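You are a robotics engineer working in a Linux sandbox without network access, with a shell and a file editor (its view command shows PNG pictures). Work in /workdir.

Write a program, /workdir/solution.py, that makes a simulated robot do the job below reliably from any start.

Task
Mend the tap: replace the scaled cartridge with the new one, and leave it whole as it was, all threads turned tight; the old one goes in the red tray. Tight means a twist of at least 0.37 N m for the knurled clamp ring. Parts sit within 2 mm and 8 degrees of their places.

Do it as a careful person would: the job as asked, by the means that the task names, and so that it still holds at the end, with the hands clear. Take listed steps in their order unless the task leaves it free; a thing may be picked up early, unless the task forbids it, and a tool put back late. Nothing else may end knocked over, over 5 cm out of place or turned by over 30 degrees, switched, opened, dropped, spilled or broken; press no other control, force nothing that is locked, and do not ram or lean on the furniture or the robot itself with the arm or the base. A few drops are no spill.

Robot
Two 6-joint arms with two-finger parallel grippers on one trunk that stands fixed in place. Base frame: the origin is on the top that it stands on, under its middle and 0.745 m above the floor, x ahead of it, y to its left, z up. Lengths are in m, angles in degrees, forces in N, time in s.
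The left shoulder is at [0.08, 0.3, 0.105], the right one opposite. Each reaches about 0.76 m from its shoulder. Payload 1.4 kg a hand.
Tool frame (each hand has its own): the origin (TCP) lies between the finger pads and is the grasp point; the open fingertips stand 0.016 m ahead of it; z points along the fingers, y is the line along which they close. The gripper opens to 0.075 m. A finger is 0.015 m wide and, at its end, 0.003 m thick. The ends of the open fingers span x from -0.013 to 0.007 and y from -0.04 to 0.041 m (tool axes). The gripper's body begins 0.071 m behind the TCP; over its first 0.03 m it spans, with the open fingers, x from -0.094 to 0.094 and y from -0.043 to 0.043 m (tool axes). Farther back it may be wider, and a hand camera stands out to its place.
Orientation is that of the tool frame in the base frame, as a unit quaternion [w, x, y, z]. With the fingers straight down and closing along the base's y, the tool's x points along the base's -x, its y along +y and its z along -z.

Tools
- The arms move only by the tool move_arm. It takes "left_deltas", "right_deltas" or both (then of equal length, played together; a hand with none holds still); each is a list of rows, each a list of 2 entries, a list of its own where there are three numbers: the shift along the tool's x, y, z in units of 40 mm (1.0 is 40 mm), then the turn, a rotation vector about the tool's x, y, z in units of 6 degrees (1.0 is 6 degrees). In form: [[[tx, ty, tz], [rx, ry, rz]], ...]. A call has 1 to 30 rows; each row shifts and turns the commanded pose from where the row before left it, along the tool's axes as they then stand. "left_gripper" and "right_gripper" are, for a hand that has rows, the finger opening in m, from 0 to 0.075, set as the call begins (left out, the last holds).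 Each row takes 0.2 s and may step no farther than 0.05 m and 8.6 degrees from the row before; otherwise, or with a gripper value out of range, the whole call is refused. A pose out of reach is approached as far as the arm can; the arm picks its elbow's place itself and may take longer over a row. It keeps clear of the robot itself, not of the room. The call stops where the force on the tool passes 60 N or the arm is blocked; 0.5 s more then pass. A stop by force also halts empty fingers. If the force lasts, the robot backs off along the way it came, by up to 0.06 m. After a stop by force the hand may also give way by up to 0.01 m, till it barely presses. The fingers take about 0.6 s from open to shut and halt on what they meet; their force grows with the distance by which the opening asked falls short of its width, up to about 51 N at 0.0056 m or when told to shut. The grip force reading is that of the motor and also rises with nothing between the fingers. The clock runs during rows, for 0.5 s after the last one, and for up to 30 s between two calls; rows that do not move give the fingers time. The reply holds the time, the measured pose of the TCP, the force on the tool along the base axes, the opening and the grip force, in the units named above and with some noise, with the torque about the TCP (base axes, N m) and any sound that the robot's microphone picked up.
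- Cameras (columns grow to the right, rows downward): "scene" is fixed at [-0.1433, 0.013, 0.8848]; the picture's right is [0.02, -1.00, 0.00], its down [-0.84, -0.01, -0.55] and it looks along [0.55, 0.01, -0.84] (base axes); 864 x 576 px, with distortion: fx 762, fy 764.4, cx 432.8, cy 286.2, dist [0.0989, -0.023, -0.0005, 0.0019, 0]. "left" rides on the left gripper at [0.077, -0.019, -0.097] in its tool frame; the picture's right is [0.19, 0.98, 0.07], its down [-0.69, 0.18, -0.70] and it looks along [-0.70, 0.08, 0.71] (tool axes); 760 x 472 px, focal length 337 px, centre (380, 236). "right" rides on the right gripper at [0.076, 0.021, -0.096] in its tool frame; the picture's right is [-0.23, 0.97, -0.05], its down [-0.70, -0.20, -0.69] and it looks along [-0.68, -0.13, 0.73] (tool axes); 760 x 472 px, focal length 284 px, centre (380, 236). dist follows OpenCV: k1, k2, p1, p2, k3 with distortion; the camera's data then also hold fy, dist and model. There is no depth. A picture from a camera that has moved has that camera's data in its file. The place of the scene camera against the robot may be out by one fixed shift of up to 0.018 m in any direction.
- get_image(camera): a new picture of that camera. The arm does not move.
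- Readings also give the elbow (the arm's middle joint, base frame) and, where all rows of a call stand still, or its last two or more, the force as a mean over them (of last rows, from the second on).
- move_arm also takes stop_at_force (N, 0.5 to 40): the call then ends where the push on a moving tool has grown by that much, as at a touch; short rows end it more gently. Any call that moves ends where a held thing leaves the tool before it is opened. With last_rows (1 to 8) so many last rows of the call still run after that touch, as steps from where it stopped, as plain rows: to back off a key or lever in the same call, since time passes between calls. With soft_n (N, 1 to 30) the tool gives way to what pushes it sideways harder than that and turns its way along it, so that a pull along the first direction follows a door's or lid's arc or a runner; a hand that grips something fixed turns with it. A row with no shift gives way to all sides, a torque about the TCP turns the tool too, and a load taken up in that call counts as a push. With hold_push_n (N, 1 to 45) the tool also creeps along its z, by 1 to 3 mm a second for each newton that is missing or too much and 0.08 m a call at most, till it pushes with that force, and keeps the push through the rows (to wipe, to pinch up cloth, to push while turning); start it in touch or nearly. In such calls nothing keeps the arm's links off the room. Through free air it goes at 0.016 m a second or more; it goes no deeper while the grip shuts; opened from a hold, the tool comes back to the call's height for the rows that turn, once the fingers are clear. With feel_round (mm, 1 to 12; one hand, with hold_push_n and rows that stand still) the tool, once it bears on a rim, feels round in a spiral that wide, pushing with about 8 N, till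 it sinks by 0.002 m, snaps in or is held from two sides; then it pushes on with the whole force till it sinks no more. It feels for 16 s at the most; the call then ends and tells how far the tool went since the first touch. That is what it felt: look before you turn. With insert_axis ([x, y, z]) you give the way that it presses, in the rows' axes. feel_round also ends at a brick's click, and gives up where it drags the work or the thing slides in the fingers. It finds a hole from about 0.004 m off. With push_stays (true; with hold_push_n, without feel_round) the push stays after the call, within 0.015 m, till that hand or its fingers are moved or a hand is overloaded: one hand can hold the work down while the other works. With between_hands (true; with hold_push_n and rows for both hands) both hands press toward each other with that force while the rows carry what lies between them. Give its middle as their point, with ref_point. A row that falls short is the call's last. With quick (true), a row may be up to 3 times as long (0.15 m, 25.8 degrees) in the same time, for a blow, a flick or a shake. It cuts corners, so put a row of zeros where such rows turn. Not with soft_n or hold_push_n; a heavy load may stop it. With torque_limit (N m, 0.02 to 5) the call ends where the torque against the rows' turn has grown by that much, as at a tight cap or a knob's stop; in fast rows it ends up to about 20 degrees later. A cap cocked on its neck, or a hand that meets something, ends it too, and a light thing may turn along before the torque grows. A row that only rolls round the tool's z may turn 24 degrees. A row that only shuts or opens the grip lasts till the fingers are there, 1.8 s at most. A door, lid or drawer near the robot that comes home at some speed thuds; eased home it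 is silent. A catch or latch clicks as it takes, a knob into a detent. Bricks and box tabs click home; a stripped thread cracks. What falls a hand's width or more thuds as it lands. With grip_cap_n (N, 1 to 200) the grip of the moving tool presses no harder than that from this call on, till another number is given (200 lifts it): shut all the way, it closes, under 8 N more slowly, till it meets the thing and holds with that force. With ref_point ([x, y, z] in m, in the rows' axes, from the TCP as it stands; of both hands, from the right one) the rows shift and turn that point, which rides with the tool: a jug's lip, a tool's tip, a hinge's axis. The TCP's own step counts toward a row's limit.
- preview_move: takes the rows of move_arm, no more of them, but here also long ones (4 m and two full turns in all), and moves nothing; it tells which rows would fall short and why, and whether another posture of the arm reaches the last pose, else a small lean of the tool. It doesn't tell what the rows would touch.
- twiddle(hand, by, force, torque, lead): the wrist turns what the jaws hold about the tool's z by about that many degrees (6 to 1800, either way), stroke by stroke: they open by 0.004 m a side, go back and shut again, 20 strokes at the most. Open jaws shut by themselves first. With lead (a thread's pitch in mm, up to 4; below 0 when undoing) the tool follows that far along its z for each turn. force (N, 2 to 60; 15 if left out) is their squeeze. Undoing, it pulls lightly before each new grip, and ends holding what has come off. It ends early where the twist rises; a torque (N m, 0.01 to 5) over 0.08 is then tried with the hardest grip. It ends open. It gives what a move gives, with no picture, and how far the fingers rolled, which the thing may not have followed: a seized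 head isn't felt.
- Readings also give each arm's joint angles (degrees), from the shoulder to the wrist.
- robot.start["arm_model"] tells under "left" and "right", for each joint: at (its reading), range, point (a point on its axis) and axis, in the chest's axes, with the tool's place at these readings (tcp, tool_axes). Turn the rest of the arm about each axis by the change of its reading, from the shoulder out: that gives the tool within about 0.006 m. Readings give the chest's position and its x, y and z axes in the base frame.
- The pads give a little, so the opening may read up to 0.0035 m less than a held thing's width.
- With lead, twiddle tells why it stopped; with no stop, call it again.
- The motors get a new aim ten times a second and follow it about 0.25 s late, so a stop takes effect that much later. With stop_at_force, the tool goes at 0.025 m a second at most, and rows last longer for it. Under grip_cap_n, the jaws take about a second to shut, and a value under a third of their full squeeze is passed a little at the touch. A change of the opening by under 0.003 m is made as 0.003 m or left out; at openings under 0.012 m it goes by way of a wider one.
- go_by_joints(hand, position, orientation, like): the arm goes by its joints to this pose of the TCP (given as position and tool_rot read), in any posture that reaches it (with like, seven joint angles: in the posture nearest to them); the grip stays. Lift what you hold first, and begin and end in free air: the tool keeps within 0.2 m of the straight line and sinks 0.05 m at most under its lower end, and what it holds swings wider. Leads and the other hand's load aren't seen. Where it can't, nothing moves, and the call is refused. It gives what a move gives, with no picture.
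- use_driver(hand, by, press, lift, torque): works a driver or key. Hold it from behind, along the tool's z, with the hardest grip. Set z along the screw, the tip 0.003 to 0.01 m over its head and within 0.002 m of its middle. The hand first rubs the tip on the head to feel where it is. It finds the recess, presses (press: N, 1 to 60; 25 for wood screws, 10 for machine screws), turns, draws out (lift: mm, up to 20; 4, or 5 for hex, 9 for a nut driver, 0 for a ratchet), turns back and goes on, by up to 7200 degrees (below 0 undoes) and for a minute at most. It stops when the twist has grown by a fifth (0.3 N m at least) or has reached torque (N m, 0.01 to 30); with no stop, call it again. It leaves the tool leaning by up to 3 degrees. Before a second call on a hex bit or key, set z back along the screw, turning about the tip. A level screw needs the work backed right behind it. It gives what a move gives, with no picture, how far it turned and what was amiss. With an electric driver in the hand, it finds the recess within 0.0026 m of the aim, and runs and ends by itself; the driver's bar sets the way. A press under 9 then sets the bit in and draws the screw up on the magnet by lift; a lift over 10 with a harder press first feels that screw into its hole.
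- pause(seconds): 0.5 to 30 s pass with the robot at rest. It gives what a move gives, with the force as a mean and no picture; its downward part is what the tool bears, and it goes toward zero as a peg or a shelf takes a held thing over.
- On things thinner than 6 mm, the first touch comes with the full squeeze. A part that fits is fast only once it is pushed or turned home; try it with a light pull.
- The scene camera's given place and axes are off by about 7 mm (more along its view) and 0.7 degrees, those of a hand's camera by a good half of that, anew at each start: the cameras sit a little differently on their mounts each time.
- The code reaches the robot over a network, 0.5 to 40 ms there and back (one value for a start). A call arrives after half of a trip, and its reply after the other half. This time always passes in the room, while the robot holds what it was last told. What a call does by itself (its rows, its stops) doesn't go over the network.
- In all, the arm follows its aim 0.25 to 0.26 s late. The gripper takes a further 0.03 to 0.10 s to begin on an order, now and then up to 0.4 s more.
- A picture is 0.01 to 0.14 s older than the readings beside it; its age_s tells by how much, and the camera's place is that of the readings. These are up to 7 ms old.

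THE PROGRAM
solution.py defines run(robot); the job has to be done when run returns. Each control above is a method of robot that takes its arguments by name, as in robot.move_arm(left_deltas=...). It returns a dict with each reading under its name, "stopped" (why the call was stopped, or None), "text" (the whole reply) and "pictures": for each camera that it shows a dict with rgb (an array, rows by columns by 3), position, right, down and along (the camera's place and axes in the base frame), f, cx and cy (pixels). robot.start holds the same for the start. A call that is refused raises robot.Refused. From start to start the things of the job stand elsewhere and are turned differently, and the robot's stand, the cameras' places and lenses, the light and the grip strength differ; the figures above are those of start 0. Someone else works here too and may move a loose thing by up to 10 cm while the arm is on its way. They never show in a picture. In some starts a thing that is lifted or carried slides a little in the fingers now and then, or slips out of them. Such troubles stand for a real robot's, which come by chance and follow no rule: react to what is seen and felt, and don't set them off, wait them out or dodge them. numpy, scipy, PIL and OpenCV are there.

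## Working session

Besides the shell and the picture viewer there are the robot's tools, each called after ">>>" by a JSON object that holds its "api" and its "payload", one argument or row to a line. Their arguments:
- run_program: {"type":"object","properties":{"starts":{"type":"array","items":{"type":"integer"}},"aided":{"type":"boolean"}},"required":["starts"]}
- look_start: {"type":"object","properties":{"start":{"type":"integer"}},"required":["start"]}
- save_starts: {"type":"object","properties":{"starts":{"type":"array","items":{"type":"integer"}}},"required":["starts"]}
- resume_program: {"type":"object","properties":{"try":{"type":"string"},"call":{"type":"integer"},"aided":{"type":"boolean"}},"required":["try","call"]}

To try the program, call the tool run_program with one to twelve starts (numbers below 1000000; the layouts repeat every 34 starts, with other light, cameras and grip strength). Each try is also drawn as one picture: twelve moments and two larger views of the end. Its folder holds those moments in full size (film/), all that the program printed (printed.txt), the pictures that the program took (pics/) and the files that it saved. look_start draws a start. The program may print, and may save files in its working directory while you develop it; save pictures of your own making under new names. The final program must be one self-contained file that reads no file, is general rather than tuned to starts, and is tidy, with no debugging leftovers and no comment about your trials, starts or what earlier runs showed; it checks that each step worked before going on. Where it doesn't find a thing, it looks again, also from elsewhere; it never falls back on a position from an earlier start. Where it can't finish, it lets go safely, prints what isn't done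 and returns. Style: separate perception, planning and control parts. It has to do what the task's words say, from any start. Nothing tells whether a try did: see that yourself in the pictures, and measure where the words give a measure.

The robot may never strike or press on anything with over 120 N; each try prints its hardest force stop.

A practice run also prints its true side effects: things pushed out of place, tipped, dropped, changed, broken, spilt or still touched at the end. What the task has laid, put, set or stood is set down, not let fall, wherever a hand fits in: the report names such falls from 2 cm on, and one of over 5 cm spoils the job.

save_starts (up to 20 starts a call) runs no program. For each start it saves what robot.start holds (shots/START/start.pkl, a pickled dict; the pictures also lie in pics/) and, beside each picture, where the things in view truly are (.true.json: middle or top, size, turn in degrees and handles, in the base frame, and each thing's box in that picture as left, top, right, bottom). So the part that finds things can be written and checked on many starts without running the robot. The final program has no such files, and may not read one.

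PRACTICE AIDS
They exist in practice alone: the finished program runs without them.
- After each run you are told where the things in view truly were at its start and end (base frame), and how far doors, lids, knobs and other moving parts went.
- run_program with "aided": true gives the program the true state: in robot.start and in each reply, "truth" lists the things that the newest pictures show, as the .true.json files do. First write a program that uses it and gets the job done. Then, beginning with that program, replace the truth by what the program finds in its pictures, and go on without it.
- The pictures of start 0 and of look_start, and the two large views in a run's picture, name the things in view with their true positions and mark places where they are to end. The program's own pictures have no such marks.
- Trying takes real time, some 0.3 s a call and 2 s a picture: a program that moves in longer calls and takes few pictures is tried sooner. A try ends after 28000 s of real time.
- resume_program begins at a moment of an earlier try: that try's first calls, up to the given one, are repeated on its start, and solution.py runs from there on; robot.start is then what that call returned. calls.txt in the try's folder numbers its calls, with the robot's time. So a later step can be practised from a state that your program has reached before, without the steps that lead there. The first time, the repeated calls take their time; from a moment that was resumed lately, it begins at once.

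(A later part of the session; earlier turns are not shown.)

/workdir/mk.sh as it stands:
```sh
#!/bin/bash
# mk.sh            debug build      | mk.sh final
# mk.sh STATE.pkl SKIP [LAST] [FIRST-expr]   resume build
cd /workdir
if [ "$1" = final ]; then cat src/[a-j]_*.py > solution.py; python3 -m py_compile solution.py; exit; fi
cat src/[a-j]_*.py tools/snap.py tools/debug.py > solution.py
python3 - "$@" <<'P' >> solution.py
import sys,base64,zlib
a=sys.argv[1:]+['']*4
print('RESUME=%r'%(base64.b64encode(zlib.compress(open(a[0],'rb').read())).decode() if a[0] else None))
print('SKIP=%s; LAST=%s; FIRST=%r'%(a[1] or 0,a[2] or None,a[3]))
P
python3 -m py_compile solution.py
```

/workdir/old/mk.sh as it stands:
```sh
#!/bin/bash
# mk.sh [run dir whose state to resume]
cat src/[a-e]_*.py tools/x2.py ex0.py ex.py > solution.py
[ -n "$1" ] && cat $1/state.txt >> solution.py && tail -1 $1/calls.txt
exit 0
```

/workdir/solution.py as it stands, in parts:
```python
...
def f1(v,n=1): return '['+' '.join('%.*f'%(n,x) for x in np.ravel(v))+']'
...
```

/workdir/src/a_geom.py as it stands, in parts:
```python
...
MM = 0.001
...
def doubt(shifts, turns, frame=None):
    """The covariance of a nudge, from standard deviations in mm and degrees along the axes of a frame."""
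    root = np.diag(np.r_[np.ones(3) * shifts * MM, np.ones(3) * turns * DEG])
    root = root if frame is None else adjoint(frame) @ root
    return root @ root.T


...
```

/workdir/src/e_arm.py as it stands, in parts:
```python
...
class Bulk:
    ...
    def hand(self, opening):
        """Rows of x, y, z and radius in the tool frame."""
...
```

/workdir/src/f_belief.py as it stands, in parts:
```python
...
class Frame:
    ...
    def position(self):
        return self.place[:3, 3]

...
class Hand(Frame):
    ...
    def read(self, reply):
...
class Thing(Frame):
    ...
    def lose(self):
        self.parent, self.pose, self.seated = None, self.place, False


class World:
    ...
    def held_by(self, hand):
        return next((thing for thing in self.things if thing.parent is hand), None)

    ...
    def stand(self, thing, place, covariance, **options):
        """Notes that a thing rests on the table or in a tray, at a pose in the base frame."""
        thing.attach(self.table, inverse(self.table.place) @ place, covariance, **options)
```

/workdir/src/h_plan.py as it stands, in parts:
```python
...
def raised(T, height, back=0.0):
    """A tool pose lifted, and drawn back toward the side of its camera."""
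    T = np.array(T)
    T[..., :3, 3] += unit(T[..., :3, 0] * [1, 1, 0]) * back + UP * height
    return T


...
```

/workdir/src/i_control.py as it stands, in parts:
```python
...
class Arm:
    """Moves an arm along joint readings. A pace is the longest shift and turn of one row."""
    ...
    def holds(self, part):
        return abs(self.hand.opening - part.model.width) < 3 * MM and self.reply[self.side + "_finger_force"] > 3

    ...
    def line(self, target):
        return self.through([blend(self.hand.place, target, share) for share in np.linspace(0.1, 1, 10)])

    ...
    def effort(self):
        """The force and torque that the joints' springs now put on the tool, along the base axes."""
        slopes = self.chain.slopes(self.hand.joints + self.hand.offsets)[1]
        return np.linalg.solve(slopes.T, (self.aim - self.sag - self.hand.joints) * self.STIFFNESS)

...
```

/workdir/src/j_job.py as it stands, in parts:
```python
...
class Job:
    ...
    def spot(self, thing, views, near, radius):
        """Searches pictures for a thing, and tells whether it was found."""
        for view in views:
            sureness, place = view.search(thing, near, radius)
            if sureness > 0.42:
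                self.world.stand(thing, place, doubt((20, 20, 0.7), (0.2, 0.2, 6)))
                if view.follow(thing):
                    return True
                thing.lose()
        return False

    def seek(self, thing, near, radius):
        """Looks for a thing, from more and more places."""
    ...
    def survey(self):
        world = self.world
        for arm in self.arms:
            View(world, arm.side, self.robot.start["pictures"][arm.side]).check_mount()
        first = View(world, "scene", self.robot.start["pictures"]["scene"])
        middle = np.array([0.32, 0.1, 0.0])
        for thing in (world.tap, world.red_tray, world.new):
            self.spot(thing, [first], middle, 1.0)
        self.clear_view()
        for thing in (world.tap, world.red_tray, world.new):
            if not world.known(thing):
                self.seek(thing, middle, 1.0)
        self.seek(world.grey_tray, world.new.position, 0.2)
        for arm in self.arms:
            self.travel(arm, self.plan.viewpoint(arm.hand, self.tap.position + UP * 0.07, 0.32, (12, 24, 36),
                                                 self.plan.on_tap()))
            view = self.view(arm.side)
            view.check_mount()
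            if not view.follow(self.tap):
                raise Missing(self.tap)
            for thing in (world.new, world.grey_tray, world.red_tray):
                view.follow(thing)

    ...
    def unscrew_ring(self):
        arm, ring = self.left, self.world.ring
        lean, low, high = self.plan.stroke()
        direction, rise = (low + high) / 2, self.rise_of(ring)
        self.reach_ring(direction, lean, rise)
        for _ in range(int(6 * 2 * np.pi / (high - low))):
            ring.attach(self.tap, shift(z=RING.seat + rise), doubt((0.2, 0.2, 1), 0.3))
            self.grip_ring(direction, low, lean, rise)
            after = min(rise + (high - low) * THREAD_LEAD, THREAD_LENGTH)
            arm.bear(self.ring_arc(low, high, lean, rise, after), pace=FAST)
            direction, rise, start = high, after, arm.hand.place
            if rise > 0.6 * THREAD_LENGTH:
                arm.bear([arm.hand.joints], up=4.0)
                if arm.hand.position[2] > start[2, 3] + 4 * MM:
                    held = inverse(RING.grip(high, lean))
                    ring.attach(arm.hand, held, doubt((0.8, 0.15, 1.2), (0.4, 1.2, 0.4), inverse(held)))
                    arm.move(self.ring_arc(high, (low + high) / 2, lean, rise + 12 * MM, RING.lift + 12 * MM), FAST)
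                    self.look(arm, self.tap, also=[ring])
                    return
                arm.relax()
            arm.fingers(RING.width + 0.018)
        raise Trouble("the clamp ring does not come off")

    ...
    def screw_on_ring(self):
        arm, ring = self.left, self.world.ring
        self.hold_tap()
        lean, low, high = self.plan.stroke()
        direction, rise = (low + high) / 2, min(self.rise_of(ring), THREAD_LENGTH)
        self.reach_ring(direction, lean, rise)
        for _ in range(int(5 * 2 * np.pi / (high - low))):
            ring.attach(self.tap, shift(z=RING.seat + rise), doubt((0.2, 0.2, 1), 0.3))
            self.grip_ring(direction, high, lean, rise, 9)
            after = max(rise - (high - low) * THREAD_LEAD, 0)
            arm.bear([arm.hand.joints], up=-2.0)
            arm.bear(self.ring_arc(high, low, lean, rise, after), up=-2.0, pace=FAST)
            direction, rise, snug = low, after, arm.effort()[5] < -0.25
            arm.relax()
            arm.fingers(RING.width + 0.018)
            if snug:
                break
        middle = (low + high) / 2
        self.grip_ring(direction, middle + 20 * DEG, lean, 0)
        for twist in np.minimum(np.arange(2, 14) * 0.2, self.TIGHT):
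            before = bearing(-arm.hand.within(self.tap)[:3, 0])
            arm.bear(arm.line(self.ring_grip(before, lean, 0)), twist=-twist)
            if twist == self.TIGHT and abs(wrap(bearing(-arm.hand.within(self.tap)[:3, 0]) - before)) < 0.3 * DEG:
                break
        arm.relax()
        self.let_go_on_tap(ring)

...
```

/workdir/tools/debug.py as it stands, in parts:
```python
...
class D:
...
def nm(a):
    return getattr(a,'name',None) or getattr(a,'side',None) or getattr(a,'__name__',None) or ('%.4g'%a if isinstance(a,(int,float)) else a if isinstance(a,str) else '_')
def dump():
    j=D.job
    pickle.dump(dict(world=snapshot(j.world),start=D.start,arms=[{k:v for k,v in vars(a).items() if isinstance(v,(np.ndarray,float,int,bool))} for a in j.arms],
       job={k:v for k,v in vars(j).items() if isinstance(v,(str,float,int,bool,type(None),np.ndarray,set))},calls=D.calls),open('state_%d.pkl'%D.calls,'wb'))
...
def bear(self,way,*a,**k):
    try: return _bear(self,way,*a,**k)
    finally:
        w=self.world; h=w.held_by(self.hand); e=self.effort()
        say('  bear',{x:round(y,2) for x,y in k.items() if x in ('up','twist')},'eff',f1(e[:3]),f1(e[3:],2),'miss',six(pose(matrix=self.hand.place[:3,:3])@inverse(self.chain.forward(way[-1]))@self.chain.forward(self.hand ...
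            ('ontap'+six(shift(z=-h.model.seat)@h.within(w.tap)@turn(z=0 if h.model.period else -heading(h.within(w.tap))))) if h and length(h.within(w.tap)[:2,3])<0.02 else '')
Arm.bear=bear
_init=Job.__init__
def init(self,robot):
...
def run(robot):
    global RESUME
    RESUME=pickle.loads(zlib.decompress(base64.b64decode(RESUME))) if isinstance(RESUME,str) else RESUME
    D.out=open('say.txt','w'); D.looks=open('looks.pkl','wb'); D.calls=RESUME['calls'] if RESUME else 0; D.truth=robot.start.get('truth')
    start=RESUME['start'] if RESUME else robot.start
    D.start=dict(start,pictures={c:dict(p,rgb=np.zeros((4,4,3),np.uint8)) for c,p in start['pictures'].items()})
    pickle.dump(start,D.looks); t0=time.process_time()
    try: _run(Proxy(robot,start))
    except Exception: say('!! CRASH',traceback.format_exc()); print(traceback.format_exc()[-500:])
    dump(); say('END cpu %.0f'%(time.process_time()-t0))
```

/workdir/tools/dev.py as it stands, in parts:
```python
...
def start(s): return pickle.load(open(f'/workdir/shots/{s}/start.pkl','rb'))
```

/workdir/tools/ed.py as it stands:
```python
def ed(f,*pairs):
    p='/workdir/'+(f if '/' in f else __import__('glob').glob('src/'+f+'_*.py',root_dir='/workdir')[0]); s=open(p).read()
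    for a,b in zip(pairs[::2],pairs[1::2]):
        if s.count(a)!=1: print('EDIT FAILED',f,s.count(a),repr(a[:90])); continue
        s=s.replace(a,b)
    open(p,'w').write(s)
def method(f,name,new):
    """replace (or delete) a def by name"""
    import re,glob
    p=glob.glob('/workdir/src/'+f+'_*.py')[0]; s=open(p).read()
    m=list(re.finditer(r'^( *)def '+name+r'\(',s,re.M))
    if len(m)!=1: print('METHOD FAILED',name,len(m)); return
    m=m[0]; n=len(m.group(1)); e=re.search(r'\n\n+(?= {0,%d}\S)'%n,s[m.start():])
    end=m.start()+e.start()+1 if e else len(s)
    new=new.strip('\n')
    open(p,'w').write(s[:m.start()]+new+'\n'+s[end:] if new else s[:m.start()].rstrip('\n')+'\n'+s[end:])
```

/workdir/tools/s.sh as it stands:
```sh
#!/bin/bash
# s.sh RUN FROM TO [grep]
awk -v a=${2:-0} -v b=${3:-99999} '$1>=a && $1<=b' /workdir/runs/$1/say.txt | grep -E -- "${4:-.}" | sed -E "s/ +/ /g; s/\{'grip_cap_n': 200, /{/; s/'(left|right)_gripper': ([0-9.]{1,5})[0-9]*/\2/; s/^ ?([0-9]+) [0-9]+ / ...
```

```bash
cd /workdir && tools/s.sh 017_start0 103 160 | grep -v "^[0-9]* l [0-9]* \[" | head -70
```

```text
103 bear {'up': 4.0} eff [3.7 -5.2 5.9] [1.36 1.09 0.21] miss [0.9 -0.1 4.4 -0.6 -0.6 0.1] 
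105 see l tap 0.60/0.60 n491 d[-0.8 0.5 0.7 0.1 0 0.3] err[-11 7 -3 0]
105 see l clamp ring 0.53/0.53 n191 d[-0.3 0.1 0 0 -0.1 0.0] held[7.1 0 16.4 0.1 16.1 0.0] ontap[-0.7 -0.7 54.4 -0.4 0.1 -0.0] TRUE[-2 -2 55 0 0 160]
105 >park left clamp ring
105 >set_down left clamp ring _ grey tray
107 see l grey tray 0.98/0.98 n69 d[-0.7 0.5 -0.6 0.1 0.1 -0.2] err[-20 12 -4 1]
107 see l clamp ring 0.51/0.52 n199 d[-0.1 0 -0.2 -0.1 -0.2 -0.0] held[7.1 0 16.6 0 16.3 0.0]
109 bear {} eff [-2.4 -0.1 -2.9] [0.13 -0.94 -0.05] miss [-0.2 -0.6 1.3 0 0.1 -0.1] 
110 bear {} eff [-6.8 0 -6.6] [0.18 -2.51 -0.07] miss [0.2 0.2 5.2 0 0.1 -0.0] 
111 l 1 {0.069} [507.8 300.9 23.8] w69.1 g0 F [2 -1 2] Tz0.02 
114 see l clamp ring 0.65/0.65 n203 d[0 0.4 -3.0 -0.4 -0.3 -0.1] err[-17 11 -4 0]
114 >attempt take_off old cartridge
114 >take_off old cartridge
114 >hold_tap
114 >grasp left old cartridge _
115 l 11 {0.075} [307.2 58.3 200.1] w75.0 g0 F [2 -1 2] Tz-0.01 
116 see l tap 0.60/0.60 n619 d[0.7 2.4 2.4 0.5 -0.1 0.1] err[-11 7 -3 1]
117 l 4 {0.033} [328.5 41.4 176.0] w33.3 g0 F [0 -1 1] Tz0.02 
118 see l tap 0.57/0.57 n567 d[-1.4 -0.3 -0.3 -0.1 0.1 0.3] err[-11 7 -3 1]
119 >close_on left old cartridge
120 l 1 {0.0} [332.3 39.2 160.3] w8.1 g51 F [2 -1 4] Tz0.05 
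120 >pull_off old cartridge
121 bear {'up': 4.0} eff [2.1 -1.1 4.0] [0.32 0.52 0.03] miss [0.0 -0.5 0.9 -0.2 -0.3 -0.0] ontap[1.1 0.8 0.8 0.4 -0.1 0.2]
122 bear {'up': 7.0} eff [2.0 -0.5 8.1] [0.19 0.62 -0.02] miss [-0.1 -0.9 0.6 0 -0.1 -0.1] ontap[1.4 0.6 1.4 0.1 -0.1 0.2]
123 bear {'up': 10.0} eff [0.7 -0.6 10.6] [0.17 0.33 0.02] miss [1.1 -0.3 0.6 0 -0.1 0.0] ontap[0.4 1.2 2.0 0.1 -0.1 0.3]
124 bear {'up': 13.0} eff [-2.3 2.5 11.3] [-0.62 -0.41 -0.05] miss [0.2 -1.0 0.8 -0.1 -0.2 -0.1] ontap[1.3 1.1 2.8 0.2 0 0.2]
125 bear {'up': 16.0} eff [0.3 -0.3 18.0] [0.18 0.41 -0.01] miss [1.5 0 1.0 -0.1 -0.3 0.1] ontap[-0.2 1.5 3.8 0.3 0 0.4]
126 bear {'up': 19.0} eff [-0.4 0.1 17.4] [-0.18 -0.03 -0.03] miss [1.1 -0.7 2.8 -0.1 -0.4 -0.0] ontap[0.5 1.6 6.6 0.4 0 0.3]
127 bear {'up': 22.0} eff [-0.5 0.5 17.4] [-0.45 -0.28 -0.07] miss [0.8 -0.8 7.6 -0.5 -0.7 0.0] ontap[0.7 2.0 13.9 0.9 -0.1 0.4]
128 bear {'up': 22.0} eff [-2.3 1.9 13.8] [-0.97 -1.02 -0.08] miss [1.7 0.1 10.6 -0.7 -0.9 0.0] ontap[-0.7 2.3 24.2 1.2 -0.1 0.4]
129 bear {'up': 22.0} eff [-2.0 0.9 3.5] [-0.68 -0.84 0.01] miss [2.3 -3.7 42.4 -5.0 -5.2 -0.3] ontap[2.3 16.0 64.3 7.2 -1.0 0.2]
131 see l tap 0.68/0.68 n94 d[0 1.0 0.9 0.2 0 0.1] err[-11 7 -3 1]
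131 see l old cartridge 0.47/0.47 n327 d[-0.5 0.9 -0.5 0.9 0.4 -0.2] held[30.2 0.4 61.5 -0.4 21.8 -0.1] ontap[1.4 -1.2 61.2 0.4 -0.1 -0.1] TRUE[0 -3 62 0 0 0]
131 >attempt discard old cartridge
131 >discard old cartridge
131 >stop_helping
132 r 3 [332.4 20.7 26.5] w0.0 g34 F [-2 -1 0] Tz-0.03 
133 r 5 [326.6 -23.6 63.6] w0.0 g34 F [0 2 -1] Tz-0.08 
134 r 12 {0.075} [305.1 -395.4 209.2] w75.0 g0 F [0 -0 -1] Tz0.01 
134 >set_down left old cartridge _ red tray
136 see l red tray 0.77/0.77 n96 d[-2.6 -9.3 2.6 -0.7 0.3 -1.2] err[-14 2 -5 1]
136 see l old cartridge 0.52/0.52 n327 d[0.0 0.1 0 0.2 0 -0.1] held[30.1 0.4 61.5 -0.4 21.7 -0.1]
138 bear {} eff [0.1 -0.3 -6.6] [-0.79 -0.10 0.03] miss [0.3 0.2 6.8 -0.4 -0.1 0.1] 
139 l 1 {0.028} [147.3 -79.0 78.1] w28.1 g0 F [0 -0 0] Tz0.00 
142 see l old cartridge 0.53/0.53 n358 d[-1.6 1.6 3.2 0.9 0.1 -0.2] err[-12 3 -5 0]
142 >attempt put_on new cartridge 32
142 >put_on new cartridge 32
142 >fetch new cartridge
142 >find_key new cartridge
143 l 15 {0.075} [360.5 308.5 114.8] w74.5 g0 F [1 0 0] Tz-0.04 
144 see l new cartridge 0.62/0.62 n336 d[-5.8 -1.2 -0.6 0.1 0.5 -0.0] err[-15 8 -8 2]
144 key 344 41.0 next 21.1 true 343
144 >grasp left new cartridge _
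145 l 11 {0.075} [357.2 262.5 112.9] w74.5 g0 F [0 -0 -1] Tz-0.01 
146 see l new cartridge 0.56/0.56 n358 d[-2.3 2.1 -0.1 0.5 0.4 0.2] err[-15 8 -8 1]
147 l 4 {0.033} [365.5 287.9 83.5] w33.1 g0 F [-0 -2 -1] Tz0.02 
148 see l new cartridge 0.54/0.54 n355 d[-2.1 1.0 0.2 0.3 0.3 -0.1] err[-15 7 -7 1]
150 >close_on left new cartridge
151 l 1 {0.0} [364.0 288.7 66.2] w21.5 g50 F [1 -1 2] Tz-0.01 
152 l 1 {0.028} [364.5 288.7 65.8] w28.3 g0 F [1 -1 1] Tz0.03 
152 !! TROUBLE Trouble the fingers did not get hold of the new cartridge
152 >withdraw
152 >clear_view
152 >stop_helping
153 END cpu 28
```

```bash
cd /workdir && grep -n attempt runs/017_start4/say.txt; tools/s.sh 017_start4 148 400 | grep -v "^[0-9]* [lr] [0-9]* \[" | head -80
```

```text
1:   0     0 >attempt survey
30:   7    17 >attempt take_off lever
80:  38    52 >attempt take_off dome
115:  58    74 >attempt take_off clamp ring
273: 159   266 >attempt take_off old cartridge
298: 172   280 >attempt discard old cartridge
315: 183   294 >attempt put_on new cartridge 32
394: 228   341 >attempt put_on clamp ring 4
148 bear {'up': 4.0} eff [2.9 -5.4 5.9] [1.41 0.90 0.22] miss [0.5 -0.6 4.5 -0.5 -0.6 -0.1] 
150 see l tap 0.62/0.62 n722 d[-1.5 0.8 0.5 0.1 0.2 0.2] err[0 -1 -3 1]
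150 see l clamp ring 0.66/0.66 n199 d[0.2 -0.1 0.3 -0.2 -0.9 -0.0] held[7.6 0 15.9 0.1 16.9 0.0] ontap[-0.8 -2.2 55.2 -1.4 0.3 -0.0] TRUE[-2 -2 55 0 0 -22]
150 >park left clamp ring
150 >set_down left clamp ring _ grey tray
152 see l grey tray 0.89/0.88 n96 d[-0.7 2.3 -1.7 0.5 0 -0.0] err[-5 5 -3 1]
152 see l clamp ring 0.61/0.61 n199 d[0 0 0 0 -0.1 -0.0] held[7.5 0 16.0 0.1 17.0 0.0]
154 bear {} eff [-4.8 0.3 -3.7] [-0.18 -1.64 0.05] miss [-0.2 0.7 1.3 -0.1 0.2 0.2] 
155 bear {} eff [-8.8 1.6 -7.0] [-0.64 -3.07 0.02] miss [-0.2 0.6 4.9 0.1 0.2 -0.0] 
156 l 1 {0.069} [494.2 183.0 21.9] w69.4 g0 F [1 -1 2] Tz0.01 
159 see l clamp ring 0.71/0.71 n202 d[-0.6 -2.5 -3.3 -0.3 -0.4 0.2] err[-4 7 -3 0]
159 >attempt take_off old cartridge
159 >take_off old cartridge
159 >hold_tap
159 >grasp left old cartridge _
160 l 11 {0.075} [261.1 -11.0 197.8] w74.9 g0 F [1 -3 2] Tz0.01 
161 see l tap 0.63/0.63 n861 d[0.4 2.9 2.3 0.5 0.1 -0.4] err[0 -1 -3 1]
162 l 4 {0.033} [279.8 -28.3 173.4] w33.3 g0 F [-1 0 -1] Tz-0.02 
163 see l tap 0.63/0.64 n775 d[-0.8 -0.5 -0.2 -0.1 0.1 0.2] err[-0 -1 -3 1]
164 >close_on left old cartridge
165 l 1 {0.0} [280.4 -28.6 156.2] w8.3 g51 F [0 1 0] Tz0.03 
165 >pull_off old cartridge
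166 bear {'up': 4.0} eff [-3.0 5.6 -1.8] [-1.79 -1.14 -0.09] miss [-0.1 0 2.3 0 -0.1 0.0] ontap[0.3 0 2.3 0.1 0 0.1]
167 bear {'up': 7.0} eff [-1.6 2.9 0.0] [-1.27 -0.78 -0.09] miss [0.6 0.1 8.2 -0.6 -0.4 0.1] ontap[0.0 1.1 10.4 0.7 -0.2 0.2]
168 bear {'up': 7.0} eff [2.3 -5.4 6.6] [1.20 0.57 0.07] miss [0.4 1.2 9.2 -1.0 -0.7 0.1] ontap[-0.4 0.8 19.5 1.2 -0.4 0.1]
169 bear {'up': 7.0} eff [2.1 -4.7 5.5] [1.01 0.42 0.12] miss [0 1.0 11.0 -1.2 -0.9 0.1] ontap[0.1 0.9 30.4 1.4 -0.5 0.1]
170 bear {'up': 7.0} eff [0.8 -3.0 2.6] [0.79 0.24 0.16] miss [1.9 -1.7 18.8 -2.7 -2.0 -0.1] ontap[1.7 6.8 48.7 3.3 -0.9 -0.0]
172 see l tap 0.70/0.70 n434 d[1.0 0.3 0.7 0.1 0 -0.1] err[-0 -1 -3 1]
172 see l old cartridge 0.60/0.60 n310 d[0.1 1.4 0.4 1.0 -0.1 0.4] held[24.6 -0.1 60.7 0.1 21.0 0.0] ontap[-0.7 -1.2 49.1 0.6 0 0.6] TRUE[-1 -3 49 0 0 -0]
172 >attempt discard old cartridge
172 >discard old cartridge
172 >stop_helping
175 r 10 {0.075} [297.6 -381.7 199.1] w74.9 g0 F [1 0 1] Tz-0.02 
175 >set_down left old cartridge _ red tray
177 see l red tray 0.79/0.78 n115 d[-5.2 -2.8 2.2 -0.4 0.3 0.7] err[2 -4 -3 2]
177 see l old cartridge 0.63/0.63 n306 d[0.1 0 0 0 0 0.0] held[24.6 -0.2 60.7 0.1 21.0 0.0]
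179 bear {} eff [-2.4 10.0 -8.7] [-3.47 -1.02 -0.02] miss [-0.1 1.1 5.8 0 0.2 0.1] 
180 l 1 {0.028} [165.3 -176.4 76.1] w28.2 g0 F [-0 -1 1] Tz0.04 
183 see l old cartridge 0.62/0.62 n358 d[0.5 1.2 2.3 0.7 0 0.0] err[2 -3 -3 2]
183 >attempt put_on new cartridge 32
183 >put_on new cartridge 32
183 >fetch new cartridge
183 >find_key new cartridge
184 l 14 {0.075} [352.2 184.1 124.9] w74.6 g0 F [4 -2 1] Tz-0.02 
185 see l new cartridge 0.63/0.63 n362 d[1.3 -3.9 -0.9 -0.6 0.1 -0.3] err[-2 5 -6 0]
185 key 240 38.7 next 31.7 true 239
186 l 12 {0.075} [347.7 160.5 121.8] w74.6 g0 F [2 -1 0] Tz0.01 
187 see l new cartridge 0.62/0.62 n330 d[1.5 -0.3 1.2 0 0.0 0.1] err[-3 5 -6 1]
187 key 244 52.5 next 32.6 true 239
187 >grasp left new cartridge _
188 l 11 {0.075} [314.2 184.6 115.9] w74.6 g0 F [0 1 -2] Tz-0.06 
189 see l new cartridge 0.66/0.66 n358 d[0.3 0.5 1.2 0.2 0.1 0.1] err[-3 5 -6 1]
190 l 4 {0.033} [336.7 172.6 87.7] w33.3 g0 F [-0 1 0] Tz-0.04 
191 see l new cartridge 0.65/0.65 n356 d[1.5 -0.4 0.2 0 0 -0.1] err[-3 5 -6 1]
192 >close_on left new cartridge
193 l 1 {0.0} [337.3 170.5 72.0] w8.3 g51 F [-0 1 1] Tz-0.02 
194 >watch_tap
194 >stop_helping
195 r 9 {0.075} [211.5 -115.9 231.0] w74.9 g0 F [1 -0 1] Tz0.07 
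195 >line_up new cartridge 0
197 see r tap 0.53/0.53 n658 d[1.9 4.2 -1.2 0.4 0.1 0.1] err[-0 -0 -3 1]
197 see r new cartridge 0.64/0.65 n279 d[-1.1 -3.3 -0.8 -2.0 -0.3 -1.0] held[30.6 -0.2 61.2 0.2 24.0 0.0] ontap[3.2 -3.7 45.3 -2.1 -0.4 -0.8] TRUE[4 -4 47 0 0 1]
198 see l tap 0.72/0.72 n437 d[-1.6 0.2 0 0.0 0.2 0.3] err[-0 -0 -3 1]
198 see l new cartridge 0.63/0.63 n323 d[0.2 0.9 1.0 0.6 -0.1 1.8] held[29.1 -0.2 60.4 0.2 23.4 0.0] ontap[4.7 -3.0 46.5 -1.5 -0.3 0.7] TRUE[4 -4 47 0 0 1]
204 see r tap 0.54/0.54 n648 d[0.1 0 0.3 0 0.2 0.2] err[-0 -1 -3 1]
204 see r new cartridge 0.64/0.64 n267 d[0.1 -0.5 -0.6 -0.3 -0.1 -0.3] held[29.1 -0.3 60.3 0.2 23.5 0.0] ontap[0.0 -0.8 36.7 -0.2 -0.1 -0.1] TRUE[1 -2 38 0 0 -0]
205 see l tap 0.72/0.72 n431 d[-0.6 -0.4 -0.3 -0.1 0.1 0.1] err[-0 -1 -3 1]
205 see l new cartridge 0.63/0.63 n323 d[0 0 0.1 0.2 0 0.1] held[29.1 -0.2 60.2 0.2 23.4 0.0] ontap[0.5 -0.6 37.0 0 -0.1 -0.2] TRUE[1 -2 38 0 0 -0]
208 >push_home new cartridge 32
209 bear {} eff [-3.1 3.7 -4.8] [-1.18 -1.01 -0.00] miss [0.5 -0.4 2.7 -0.3 -0.3 -0.1] ontap[0.2 1.4 31.8 0.4 0 -0.0]
210 bear {'up': -3.0} eff [3.1 -6.0 4.3] [2.12 1.19 0.24] miss [-0.4 -0.8 -2.3 -0.4 0 -0.2] ontap[1.2 1.0 23.6 0.3 -0.2 -0.2]
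211 bear {'up': -3.0} eff [0.6 -2.1 0.7] [0.91 0.33 0.16] miss [-0.3 -0.9 -2.8 -0.2 0.1 -0.1] ontap[1.2 0.9 14.9 0 -0.2 -0.1]
212 bear {'up': -3.0} eff [0.2 -0.9 0.8] [0.63 0.28 0.11] miss [-0.5 -1.1 -4.8 0.1 0.2 -0.1] ontap[1.2 0.6 4.2 -0.2 0 -0.1]
213 bear {'up': -3.0} eff [1.6 -2.5 -0.1] [0.96 0.50 0.07] miss [0.0 -0.2 -0.3 -0.4 -0.1 0.1] ontap[0.4 1.0 -0.3 0.3 -0.2 0.1]
214 bear {'up': -3.0} eff [4.4 -7.1 3.5] [2.36 1.40 0.19] miss [-1.0 -1.1 -0.5 -0.4 0 -0.2] ontap[1.7 0.6 -0.6 0.2 -0.2 -0.2]
215 bear {'up': -7.0} eff [4.6 -7.3 0.0] [2.47 1.44 0.23] miss [-0.4 -0.5 -1.2 -0.3 0.1 -0.2] ontap[0.9 0.6 -1.3 0.1 -0.2 -0.2]
216 bear {'up': -11.0} eff [6.4 -8.8 -2.1] [2.92 2.06 0.24] miss [-1.1 -0.7 -1.7 -0.2 -0.1 -0.2] ontap[1.3 0.3 -1.8 0.2 -0.1 -0.2]
217 bear {'up': -15.0} eff [6.5 -8.5 -5.8] [2.87 2.11 0.22] miss [-1.3 -0.8 -2.8 -0.1 0 -0.2] ontap[1.4 0.1 -2.8 0.1 0 -0.2]
218 bear {'up': -19.0} eff [7.7 -10.7 -7.8] [3.57 2.50 0.27] miss [-1.5 -0.7 -3.2 -0.2 0 -0.2] ontap[1.6 -0.1 -3.2 0.1 -0.1 -0.2]
219 bear {'up': -23.0} eff [8.6 -11.9 -10.3] [3.98 2.77 0.30] miss [-2.0 -0.7 -4.2 -0.2 0.1 -0.2] ontap[1.9 -0.5 -4.3 0 -0.2 -0.2]
```

```bash
cd /workdir && tools/s.sh 017_start4 222 400 | grep -v "see . tap" | W=150 cut -c1-165 | head -120
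```

```text
222 l 3 [278.6 -30.1 147.5] w8.0 g51 F [-0 1 26] Tz0.00 
222 bear {'up': -31.0} eff [8.4 -11.1 -14.8] [4.11 2.91 0.30] miss [-3.4 -0.1 -9.9 0.4 0.7 -0.2] ontap[2.3 -2.6 -9.9 -0.8 -0.1 -0.2]
223 l 3 [280.0 -31.5 157.1] w8.0 g51 F [-0 -1 4] Tz-0.02 
223 >let_go_on_tap new cartridge
224 l 1 {0.028} [278.7 -29.1 152.5] w28.2 g0 F [-0 0 -0] Tz0.03 
225 l 3 [278.9 -28.2 174.4] w28.2 g0 F [-1 2 -2] Tz-0.03 
226 l 3 {0.075} [260.7 -10.5 190.1] w74.9 g0 F [1 -1 1] Tz-0.03 
227 see r new cartridge 0.50/0.50 n244 d[-0.4 -0.7 0.8 -1.0 0.9 -0.8] ontap[2.3 1.0 0.2 -0.2 0.7 -0.9] TRUE[0 0 0 0 0 -1]
228 see l new cartridge 0.67/0.68 n269 d[-2.4 -0.2 -1.3 0.2 -0.1 1.2] ontap[0.4 0.9 -1.0 0 0.8 -0.0] TRUE[0 0 0 0 0 -1]
228 >confirm_seated new cartridge
228 >attempt put_on clamp ring 4
228 >put_on clamp ring 4
228 >fetch clamp ring
228 >grasp left clamp ring _
229 l 12 {0.075} [467.4 193.5 75.2] w74.9 g0 F [-3 -0 -1] Tz0.01 
230 see l clamp ring 0.74/0.74 n197 d[1.8 -2.3 -5.0 -0.4 -0.7 0.1] err[-4 8 -4 0]
231 l 4 {0.074} [489.8 187.0 38.8] w74.9 g0 F [-2 1 -0] Tz-0.01 
232 see l clamp ring 0.63/0.63 n200 d[0.6 1.2 -1.5 -0.1 -0.2 -0.2] err[-4 8 -4 0]
233 l 3 [490.5 185.0 22.3] w74.9 g0 F [-2 0 1] Tz0.00 
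233 >close_on left clamp ring
234 l 1 {0.0} [490.6 185.3 22.3] w49.0 g51 F [-1 -0 -0] Tz0.02 
235 l 3 [488.8 185.2 39.0] w49.0 g50 F [1 -0 -2] Tz0.03 
235 >watch_tap
235 >line_up clamp ring 4.712
236 l 11 [275.9 -30.1 184.4] w49.0 g51 F [2 -2 0] Tz0.00 
237 see r clamp ring 0.67/0.68 n100 d[0.5 -0.5 -1.8 0.2 -0.7 0.1] held[7.6 -0.1 15.8 0.2 22.3 0.0] ontap[3.6 -1.9 51.3 -1.8 -0.2 0.0] TRUE[2 -4 50 0 0 -27]
238 see l clamp ring 0.64/0.65 n197 d[0.5 -0.3 -0.7 -0.3 0.2 -0.0] held[8.2 0.1 16.0 -0.1 22.1 -0.0] ontap[2.8 -2.2 50.6 -1.7 -0.1 -0.0] TRUE[2 -4 50 0 0 -27]
239 l 4 [278.2 -27.9 147.3] w49.0 g51 F [1 -3 2] Tz0.04 
240 l 1 [278.8 -30.0 148.2] w49.0 g51 F [1 -2 0] Tz0.00 
241 l 1 [279.2 -29.1 147.7] w49.0 g51 F [-0 -1 -2] Tz-0.02 
242 l 1 [279.3 -28.0 147.9] w49.0 g51 F [-1 0 -2] Tz0.00 
243 see r clamp ring 0.51/0.50 n94 d[0.1 1.9 -0.5 0.1 -0.2 -0.2] held[8.2 0.1 16.0 0 22.2 -0.0] ontap[0.6 -1.5 13.6 -0.5 -0.1 -0.0] TRUE[-0 -2 15 0 0 -27]
244 see l clamp ring 0.62/0.63 n177 d[0.2 0 0.1 -0.1 0 0.0] held[8.4 0.1 15.8 -0.1 22.2 -0.0] ontap[0 -1.4 13.5 -0.3 0.1 -0.0] TRUE[-0 -2 15 0 0 -27]
245 l 1 [281.0 -29.4 152.2] w49.0 g51 F [-2 2 -2] Tz-0.01 
246 l 1 [280.0 -28.8 148.7] w49.0 g51 F [-1 1 -3] Tz-0.03 
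247 l 1 [281.1 -27.6 149.4] w49.0 g51 F [-2 3 -4] Tz0.00 
248 l 1 [280.1 -28.7 149.5] w49.0 g51 F [-1 1 -2] Tz0.01 
249 see r clamp ring 0.56/0.57 n91 d[-0.3 0 0.2 0 0.1 0.0] held[8.4 0.1 15.8 -0.1 22.2 -0.0] ontap[-0.1 0 15.4 -0.1 -0.1 -0.0] TRUE[-2 -1 16 0 0 -27]
250 see l clamp ring 0.64/0.64 n181 d[0.1 0 0 0 0 0.0] held[8.4 0.1 15.7 -0.1 22.1 -0.0] ontap[-1.0 0.1 14.9 -0.1 0.1 0.0] TRUE[-2 -1 16 0 0 -27]
251 l 1 [279.7 -29.8 149.9] w49.0 g51 F [0 -0 -1] Tz-0.03 
252 l 1 [279.8 -29.7 149.9] w49.0 g51 F [1 -1 -0] Tz-0.02 
253 l 1 [278.3 -29.1 148.6] w49.0 g51 F [2 0 1] Tz-0.01 
254 l 1 [280.4 -29.4 151.4] w49.0 g51 F [-1 1 -2] Tz0.00 
255 see r clamp ring 0.60/0.59 n94 d[0.3 0.3 -0.3 0 -0.1 -0.0] held[8.4 0.1 15.7 -0.1 22.2 -0.0] ontap[-0.3 0.5 16.6 0.1 -0.2 0.0] TRUE[-0 -1 18 0 0 -27]
256 see l clamp ring 0.66/0.66 n179 d[0.0 0 0 0 0 0.0] held[8.5 0.1 15.7 -0.2 22.1 -0.0] ontap[-0.2 0.5 16.7 0.1 -0.2 0.0] TRUE[-0 -1 18 0 0 -27]
257 l 1 [278.8 -29.9 149.6] w49.0 g51 F [1 -1 0] Tz0.02 
258 l 1 [279.5 -28.2 145.7] w49.0 g51 F [-0 -0 -0] Tz-0.01 
259 l 1 [278.3 -28.3 147.4] w49.0 g51 F [-1 2 -2] Tz0.01 
259 >push_home clamp ring 4
260 l 3 [279.3 -30.5 142.1] w49.0 g51 F [1 -2 0] Tz0.01 
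260 bear {} eff [-4.1 5.9 -5.0] [-1.68 -1.21 -0.06] miss [1.1 -2.0 2.6 -0.4 -0.3 0.1] ontap[1.1 0.2 7.5 0.1 0.2 0.0]
261 l 3 [279.5 -30.8 136.5] w49.0 g50 F [1 -0 3] Tz0.01 
261 bear {'up': -3.0} eff [-1.1 2.7 -3.6] [-0.50 -0.21 -0.07] miss [1.1 -2.1 0.4 -0.5 -0.3 0.1] ontap[1.2 0.4 1.9 0.1 0 0.0]
262 l 1 [279.7 -30.6 136.3] w49.0 g50 F [-2 2 -1] Tz0.03 
262 bear {'up': -3.0} eff [1.8 -2.5 0.5] [1.30 0.84 -0.01] miss [1.3 -1.9 1.8 -1.0 -0.5 0.1] ontap[1.0 0.5 1.7 0.6 -0.2 -0.0]
263 l 1 [280.5 -30.2 137.2] w49.0 g50 F [1 0 -0] Tz0.03 
263 >let_go_on_tap clamp ring
264 l 1 {0.069} [280.0 -30.6 137.0] w69.1 g0 F [-0 1 0] Tz0.00 
265 l 3 [281.5 -31.1 161.9] w69.1 g0 F [-2 1 -2] Tz0.02 
266 l 3 {0.075} [265.5 -11.6 176.8] w74.9 g0 F [4 -3 2] Tz-0.05 
267 see r clamp ring 0.52/0.53 n159 d[0.3 0.5 -0.8 0.6 -1.3 0.0] ontap[0.6 0.6 1.8 -0.6 -1.0 0.0] TRUE[0 -0 4 0 0 -27]
268 see l clamp ring 0.75/0.75 n159 d[0.2 0 0.8 -0.7 0.2 0.0] ontap[0.6 0.7 2.0 -0.4 -0.3 0.0] TRUE[0 -0 4 0 0 -27]
268 >screw_on_ring
268 >hold_tap
269 r 12 {0.0} [248.9 -115.1 91.7] w0.0 g37 F [0 0 1] Tz-0.03 
271 r 6 [264.8 -70.6 39.3] w0.0 g36 F [-1 -2 1] Tz0.04 
273 r 6 [270.8 -61.3 31.0] w0.0 g36 F [-0 -2 4] Tz0.03 
273 bear {} eff [-1.6 3.7 -2.9] [-0.83 -0.18 -0.42] miss [4.6 3.1 8.8 1.9 -1.0 0.1] 
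274 r 5 [269.4 -60.4 27.0] w0.0 g36 F [0 -4 16] Tz-0.09 
274 bear {'up': -22.0} eff [-1.1 0.5 0.7] [-6.42 1.77 0.53] miss [-1.3 0.9 -4.0 1.9 -1.3 1.7] 
274 >reach_ring 1.339 0.2793 0.002003
275 l 2 {0.075} [265.6 -9.0 182.6] w74.9 g0 F [-3 3 -3] Tz0.04 
277 l 4 [281.9 -29.4 144.4] w74.9 g0 F [-1 -0 0] Tz0.01 
277 >grip_ring 1.339 2.823 0.2793 0.002003 9
278 l 12 [280.8 -28.8 133.1] w74.9 g0 F [-3 4 -3] Tz-0.02 
279 see l clamp ring 0.63/0.63 n156 d[0.4 -0.5 1.1 0.1 -0.1 -0.0] ontap[0.0 -0.1 2.4 0 -0.1 0.0] TRUE[0 -0 4 0 0 -27]
280 l 1 [278.1 -26.6 131.6] w74.9 g0 F [3 -4 2] Tz-0.03 
281 l 1 [278.0 -26.3 133.0] w74.9 g0 F [1 -2 0] Tz0.05 
282 l 1 {'grip_cap_n': 9, 0.0} [278.5 -27.7 133.4] w49.9 g9 F [1 -0 1] Tz0.01 
283 l 1 [278.4 -27.8 133.2] w49.9 g9 F [0 -1 3] Tz-0.01 
283 bear {'up': -2.0} eff [2.2 -4.1 0.8] [1.06 0.70 0.12] miss [-0.1 -0.1 -0.2 0 0 -0.0] 
284 l 22 [275.8 -33.1 132.4] w49.9 g9 F [-2 1 -0] Tz0.03 
284 bear {'up': -2.0} eff [3.9 -3.3 1.2] [0.91 1.10 -0.35] miss [0 0.9 -0.6 0.4 0 0.8] 
285 l 1 [275.5 -33.5 132.8] w49.9 g9 F [-0 0 -0] Tz-0.04 
286 l 1 {0.067} [275.5 -33.3 132.8] w66.9 g0 F [-0 1 1] Tz0.00 
286 >grip_ring -0.1445 1.688 0.2793 0
287 l 14 [278.2 -29.4 133.2] w66.9 g0 F [-1 2 -1] Tz-0.05 
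288 see l clamp ring 0.67/0.67 n156 d[0.6 -0.2 0.2 0 0.2 -0.1] ontap[0.1 -0.1 2.4 -0.1 -0.1 0.0] TRUE[0 -0 3 0 0 164]
289 l 1 [280.9 -32.3 134.2] w66.9 g0 F [-1 3 -1] Tz-0.04 
290 l 1 [280.5 -31.6 132.1] w66.9 g0 F [1 -2 2] Tz-0.02 
291 l 1 {0.0} [280.5 -31.3 131.7] w48.6 g51 F [2 -1 0] Tz-0.01 
292 l 1 [280.0 -31.7 131.7] w48.6 g52 F [-0 2 -4] Tz0.07 
292 bear {'twist': np.float64(-0.4)} eff [0 -1.5 3.1] [0.70 0.20 -0.07] miss [0.4 -1.0 -0.7 0 -0.2 -1.4] 
293 l 1 [280.1 -32.1 131.6] w48.6 g51 F [-0 0 -3] Tz0.06 
293 bear {'twist': np.float64(-0.6)} eff [-1.6 0.7 1.7] [0.17 -0.32 -0.03] miss [0.5 -1.4 -0.9 0 0 -3.0] 
294 l 1 [280.1 -32.2 131.6] w48.6 g51 F [0 -0 0] Tz0.08 
294 bear {'twist': np.float64(-0.65)} eff [-2.6 1.9 0.2] [-0.05 -0.56 -0.03] miss [0.5 -1.3 -0.9 -0.1 -0.1 -3.3] 
295 l 1 [279.8 -32.5 131.5] w48.6 g51 F [0 0 0] Tz0.06 
295 bear {'twist': np.float64(-0.65)} eff [-4.5 5.2 -2.3] [-1.05 -1.14 -0.06] miss [0.2 -1.5 -1.0 0.1 0 -3.3] 
296 l 1 [279.6 -32.6 131.8] w48.6 g51 F [4 -3 1] Tz0.08 
296 bear {'twist': np.float64(-0.65)} eff [-3.3 4.0 -1.5] [-0.75 -0.81 -0.10] miss [0 -1.4 -0.7 0.1 -0.2 -3.2] 
297 l 1 [279.6 -32.7 131.6] w48.6 g50 F [-0 2 1] Tz0.06 
297 bear {'twist': np.float64(-0.65)} eff [-1.4 1.0 0.9] [0.14 -0.24 -0.06] miss [0 -1.3 -0.9 -0.1 -0.3 -3.4] 
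298 l 1 [279.5 -32.9 131.6] w48.6 g50 F [-1 2 -3] Tz0.07 
298 bear {'twist': np.float64(-0.65)} eff [-1.7 1.7 0.7] [-0.22 -0.43 -0.10] miss [-0.1 -1.4 -0.9 0.1 -0.1 -3.2] 
299 l 1 [279.3 -33.1 131.8] w48.6 g51 F [2 -2 2] Tz0.05 
299 bear {'twist': np.float64(-0.65)} eff [-2.3 2.5 -0.5] [-0.35 -0.54 -0.09] miss [-0.2 -1.4 -0.7 -0.1 -0.2 -3.2] 
300 l 1 [279.5 -33.4 131.6] w48.6 g51 F [-3 3 -5] Tz0.06 
300 bear {'twist': np.float64(-0.65)} eff [0.2 -1.2 2.9] [0.64 0.12 -0.07] miss [0.0 -1.5 -0.9 -0.1 -0.3 -3.4] 
301 l 1 [279.5 -33.5 131.7] w48.6 g51 F [-1 1 -2] Tz0.06 
301 bear {'twist': np.float64(-0.65)} eff [-0.6 -0.2 2.0] [0.31 -0.13 -0.08] miss [0.1 -1.5 -0.8 -0.1 -0.2 -3.3] 
302 l 1 [279.9 -33.3 131.6] w48.6 g51 F [-2 4 -4] Tz0.07 
302 bear {'twist': np.float64(-0.65)} eff [-1.3 0.4 1.4] [0.08 -0.29 -0.09] miss [0.6 -1.1 -0.9 0 -0.2 -3.2] 
303 l 1 [279.4 -33.7 131.6] w48.6 g51 F [-1 2 -1] Tz0.05 
303 bear {'twist': np.float64(-0.65)} eff [-0.1 -0.9 2.5] [0.47 0.03 -0.10] miss [0.1 -1.4 -0.9 -0.1 -0.3 -3.3] 
304 l 1 [279.8 -33.3 131.5] w48.6 g51 F [1 0 0] Tz0.00 
304 >let_go_on_tap clamp ring
305 l 1 {0.069} [279.7 -33.9 132.2] w68.8 g0 F [-1 1 -1] Tz-0.05 
306 l 3 [281.0 -32.6 153.5] w68.8 g0 F [0 -1 1] Tz0.06 
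307 l 3 {0.075} [273.9 -8.5 168.6] w74.6 g0 F [1 -2 1] Tz0.02 
```

```bash
cd /workdir && python3 - <<'E'
exec(open('tools/ed.py').read())
ed('j','''                arm.bear([arm.hand.joints], up=4.0)
                if arm.hand.position[2] > start[2, 3] + 4 * MM:''','''                arm.bear(arm.line(raised(start, 5 * MM)), up=2.5)
                if arm.hand.position[2] > start[2, 3] + 4.5 * MM:''',
'''                self.world.stand(thing, place, doubt((20, 20, 0.7), (0.2, 0.2, 6)))''',
'''                self.world.stand(thing, place, doubt((20, 20, 0.7), (0.2, 0.2, 6)))''',
'''        self.seek(world.grey_tray, world.new.position, 0.2)
''','''        self.seek(world.grey_tray, world.new.position, 0.2)
        world.new.lose()
        self.seek(world.new, world.new.position, 0.15)
''',
'''arm.effort()[5] < -0.25''','''arm.twist() < -0.18''')
method('i','effort','''
    def twist(self):
        """The torque about the vertical that the hand puts on what it holds."""
        return -self.reply[self.side + "_wrist_torque"][2]
''')
ed('tools/debug.py','''; e=self.effort()''','',"""'eff',f1(e[:3]),f1(e[3:],2),""",'',"round(y,2)","round(float(y),2)",
'''_init=Job.__init__''','''_send=Arm.send
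def send(self,aims,*a,**k):
    rec=dict(side=self.side,aim0=self.aim.copy(),q0=self.hand.joints.copy(),aims=np.array(aims),by=[f.name for f in traceback.extract_stack()[-9:-1] if f.name!='g'],held=nm(self.world.held_by(self.hand) or ''),sag=self.sag.copy())
    try: return _send(self,aims,*a,**k)
    finally: pickle.dump(dict(rec,q=self.hand.joints.copy(),call=D.calls,F=self.reply[self.side+'_wrist_force'],T=self.reply[self.side+'_wrist_torque']),D.moves); D.moves.flush()
Arm.send=send
_init=Job.__init__''',"D.looks=open('looks.pkl','wb');","D.looks=open('looks.pkl','wb'); D.moves=open('moves.pkl','wb');")
E
./mk.sh
```

```text
(no output)
```

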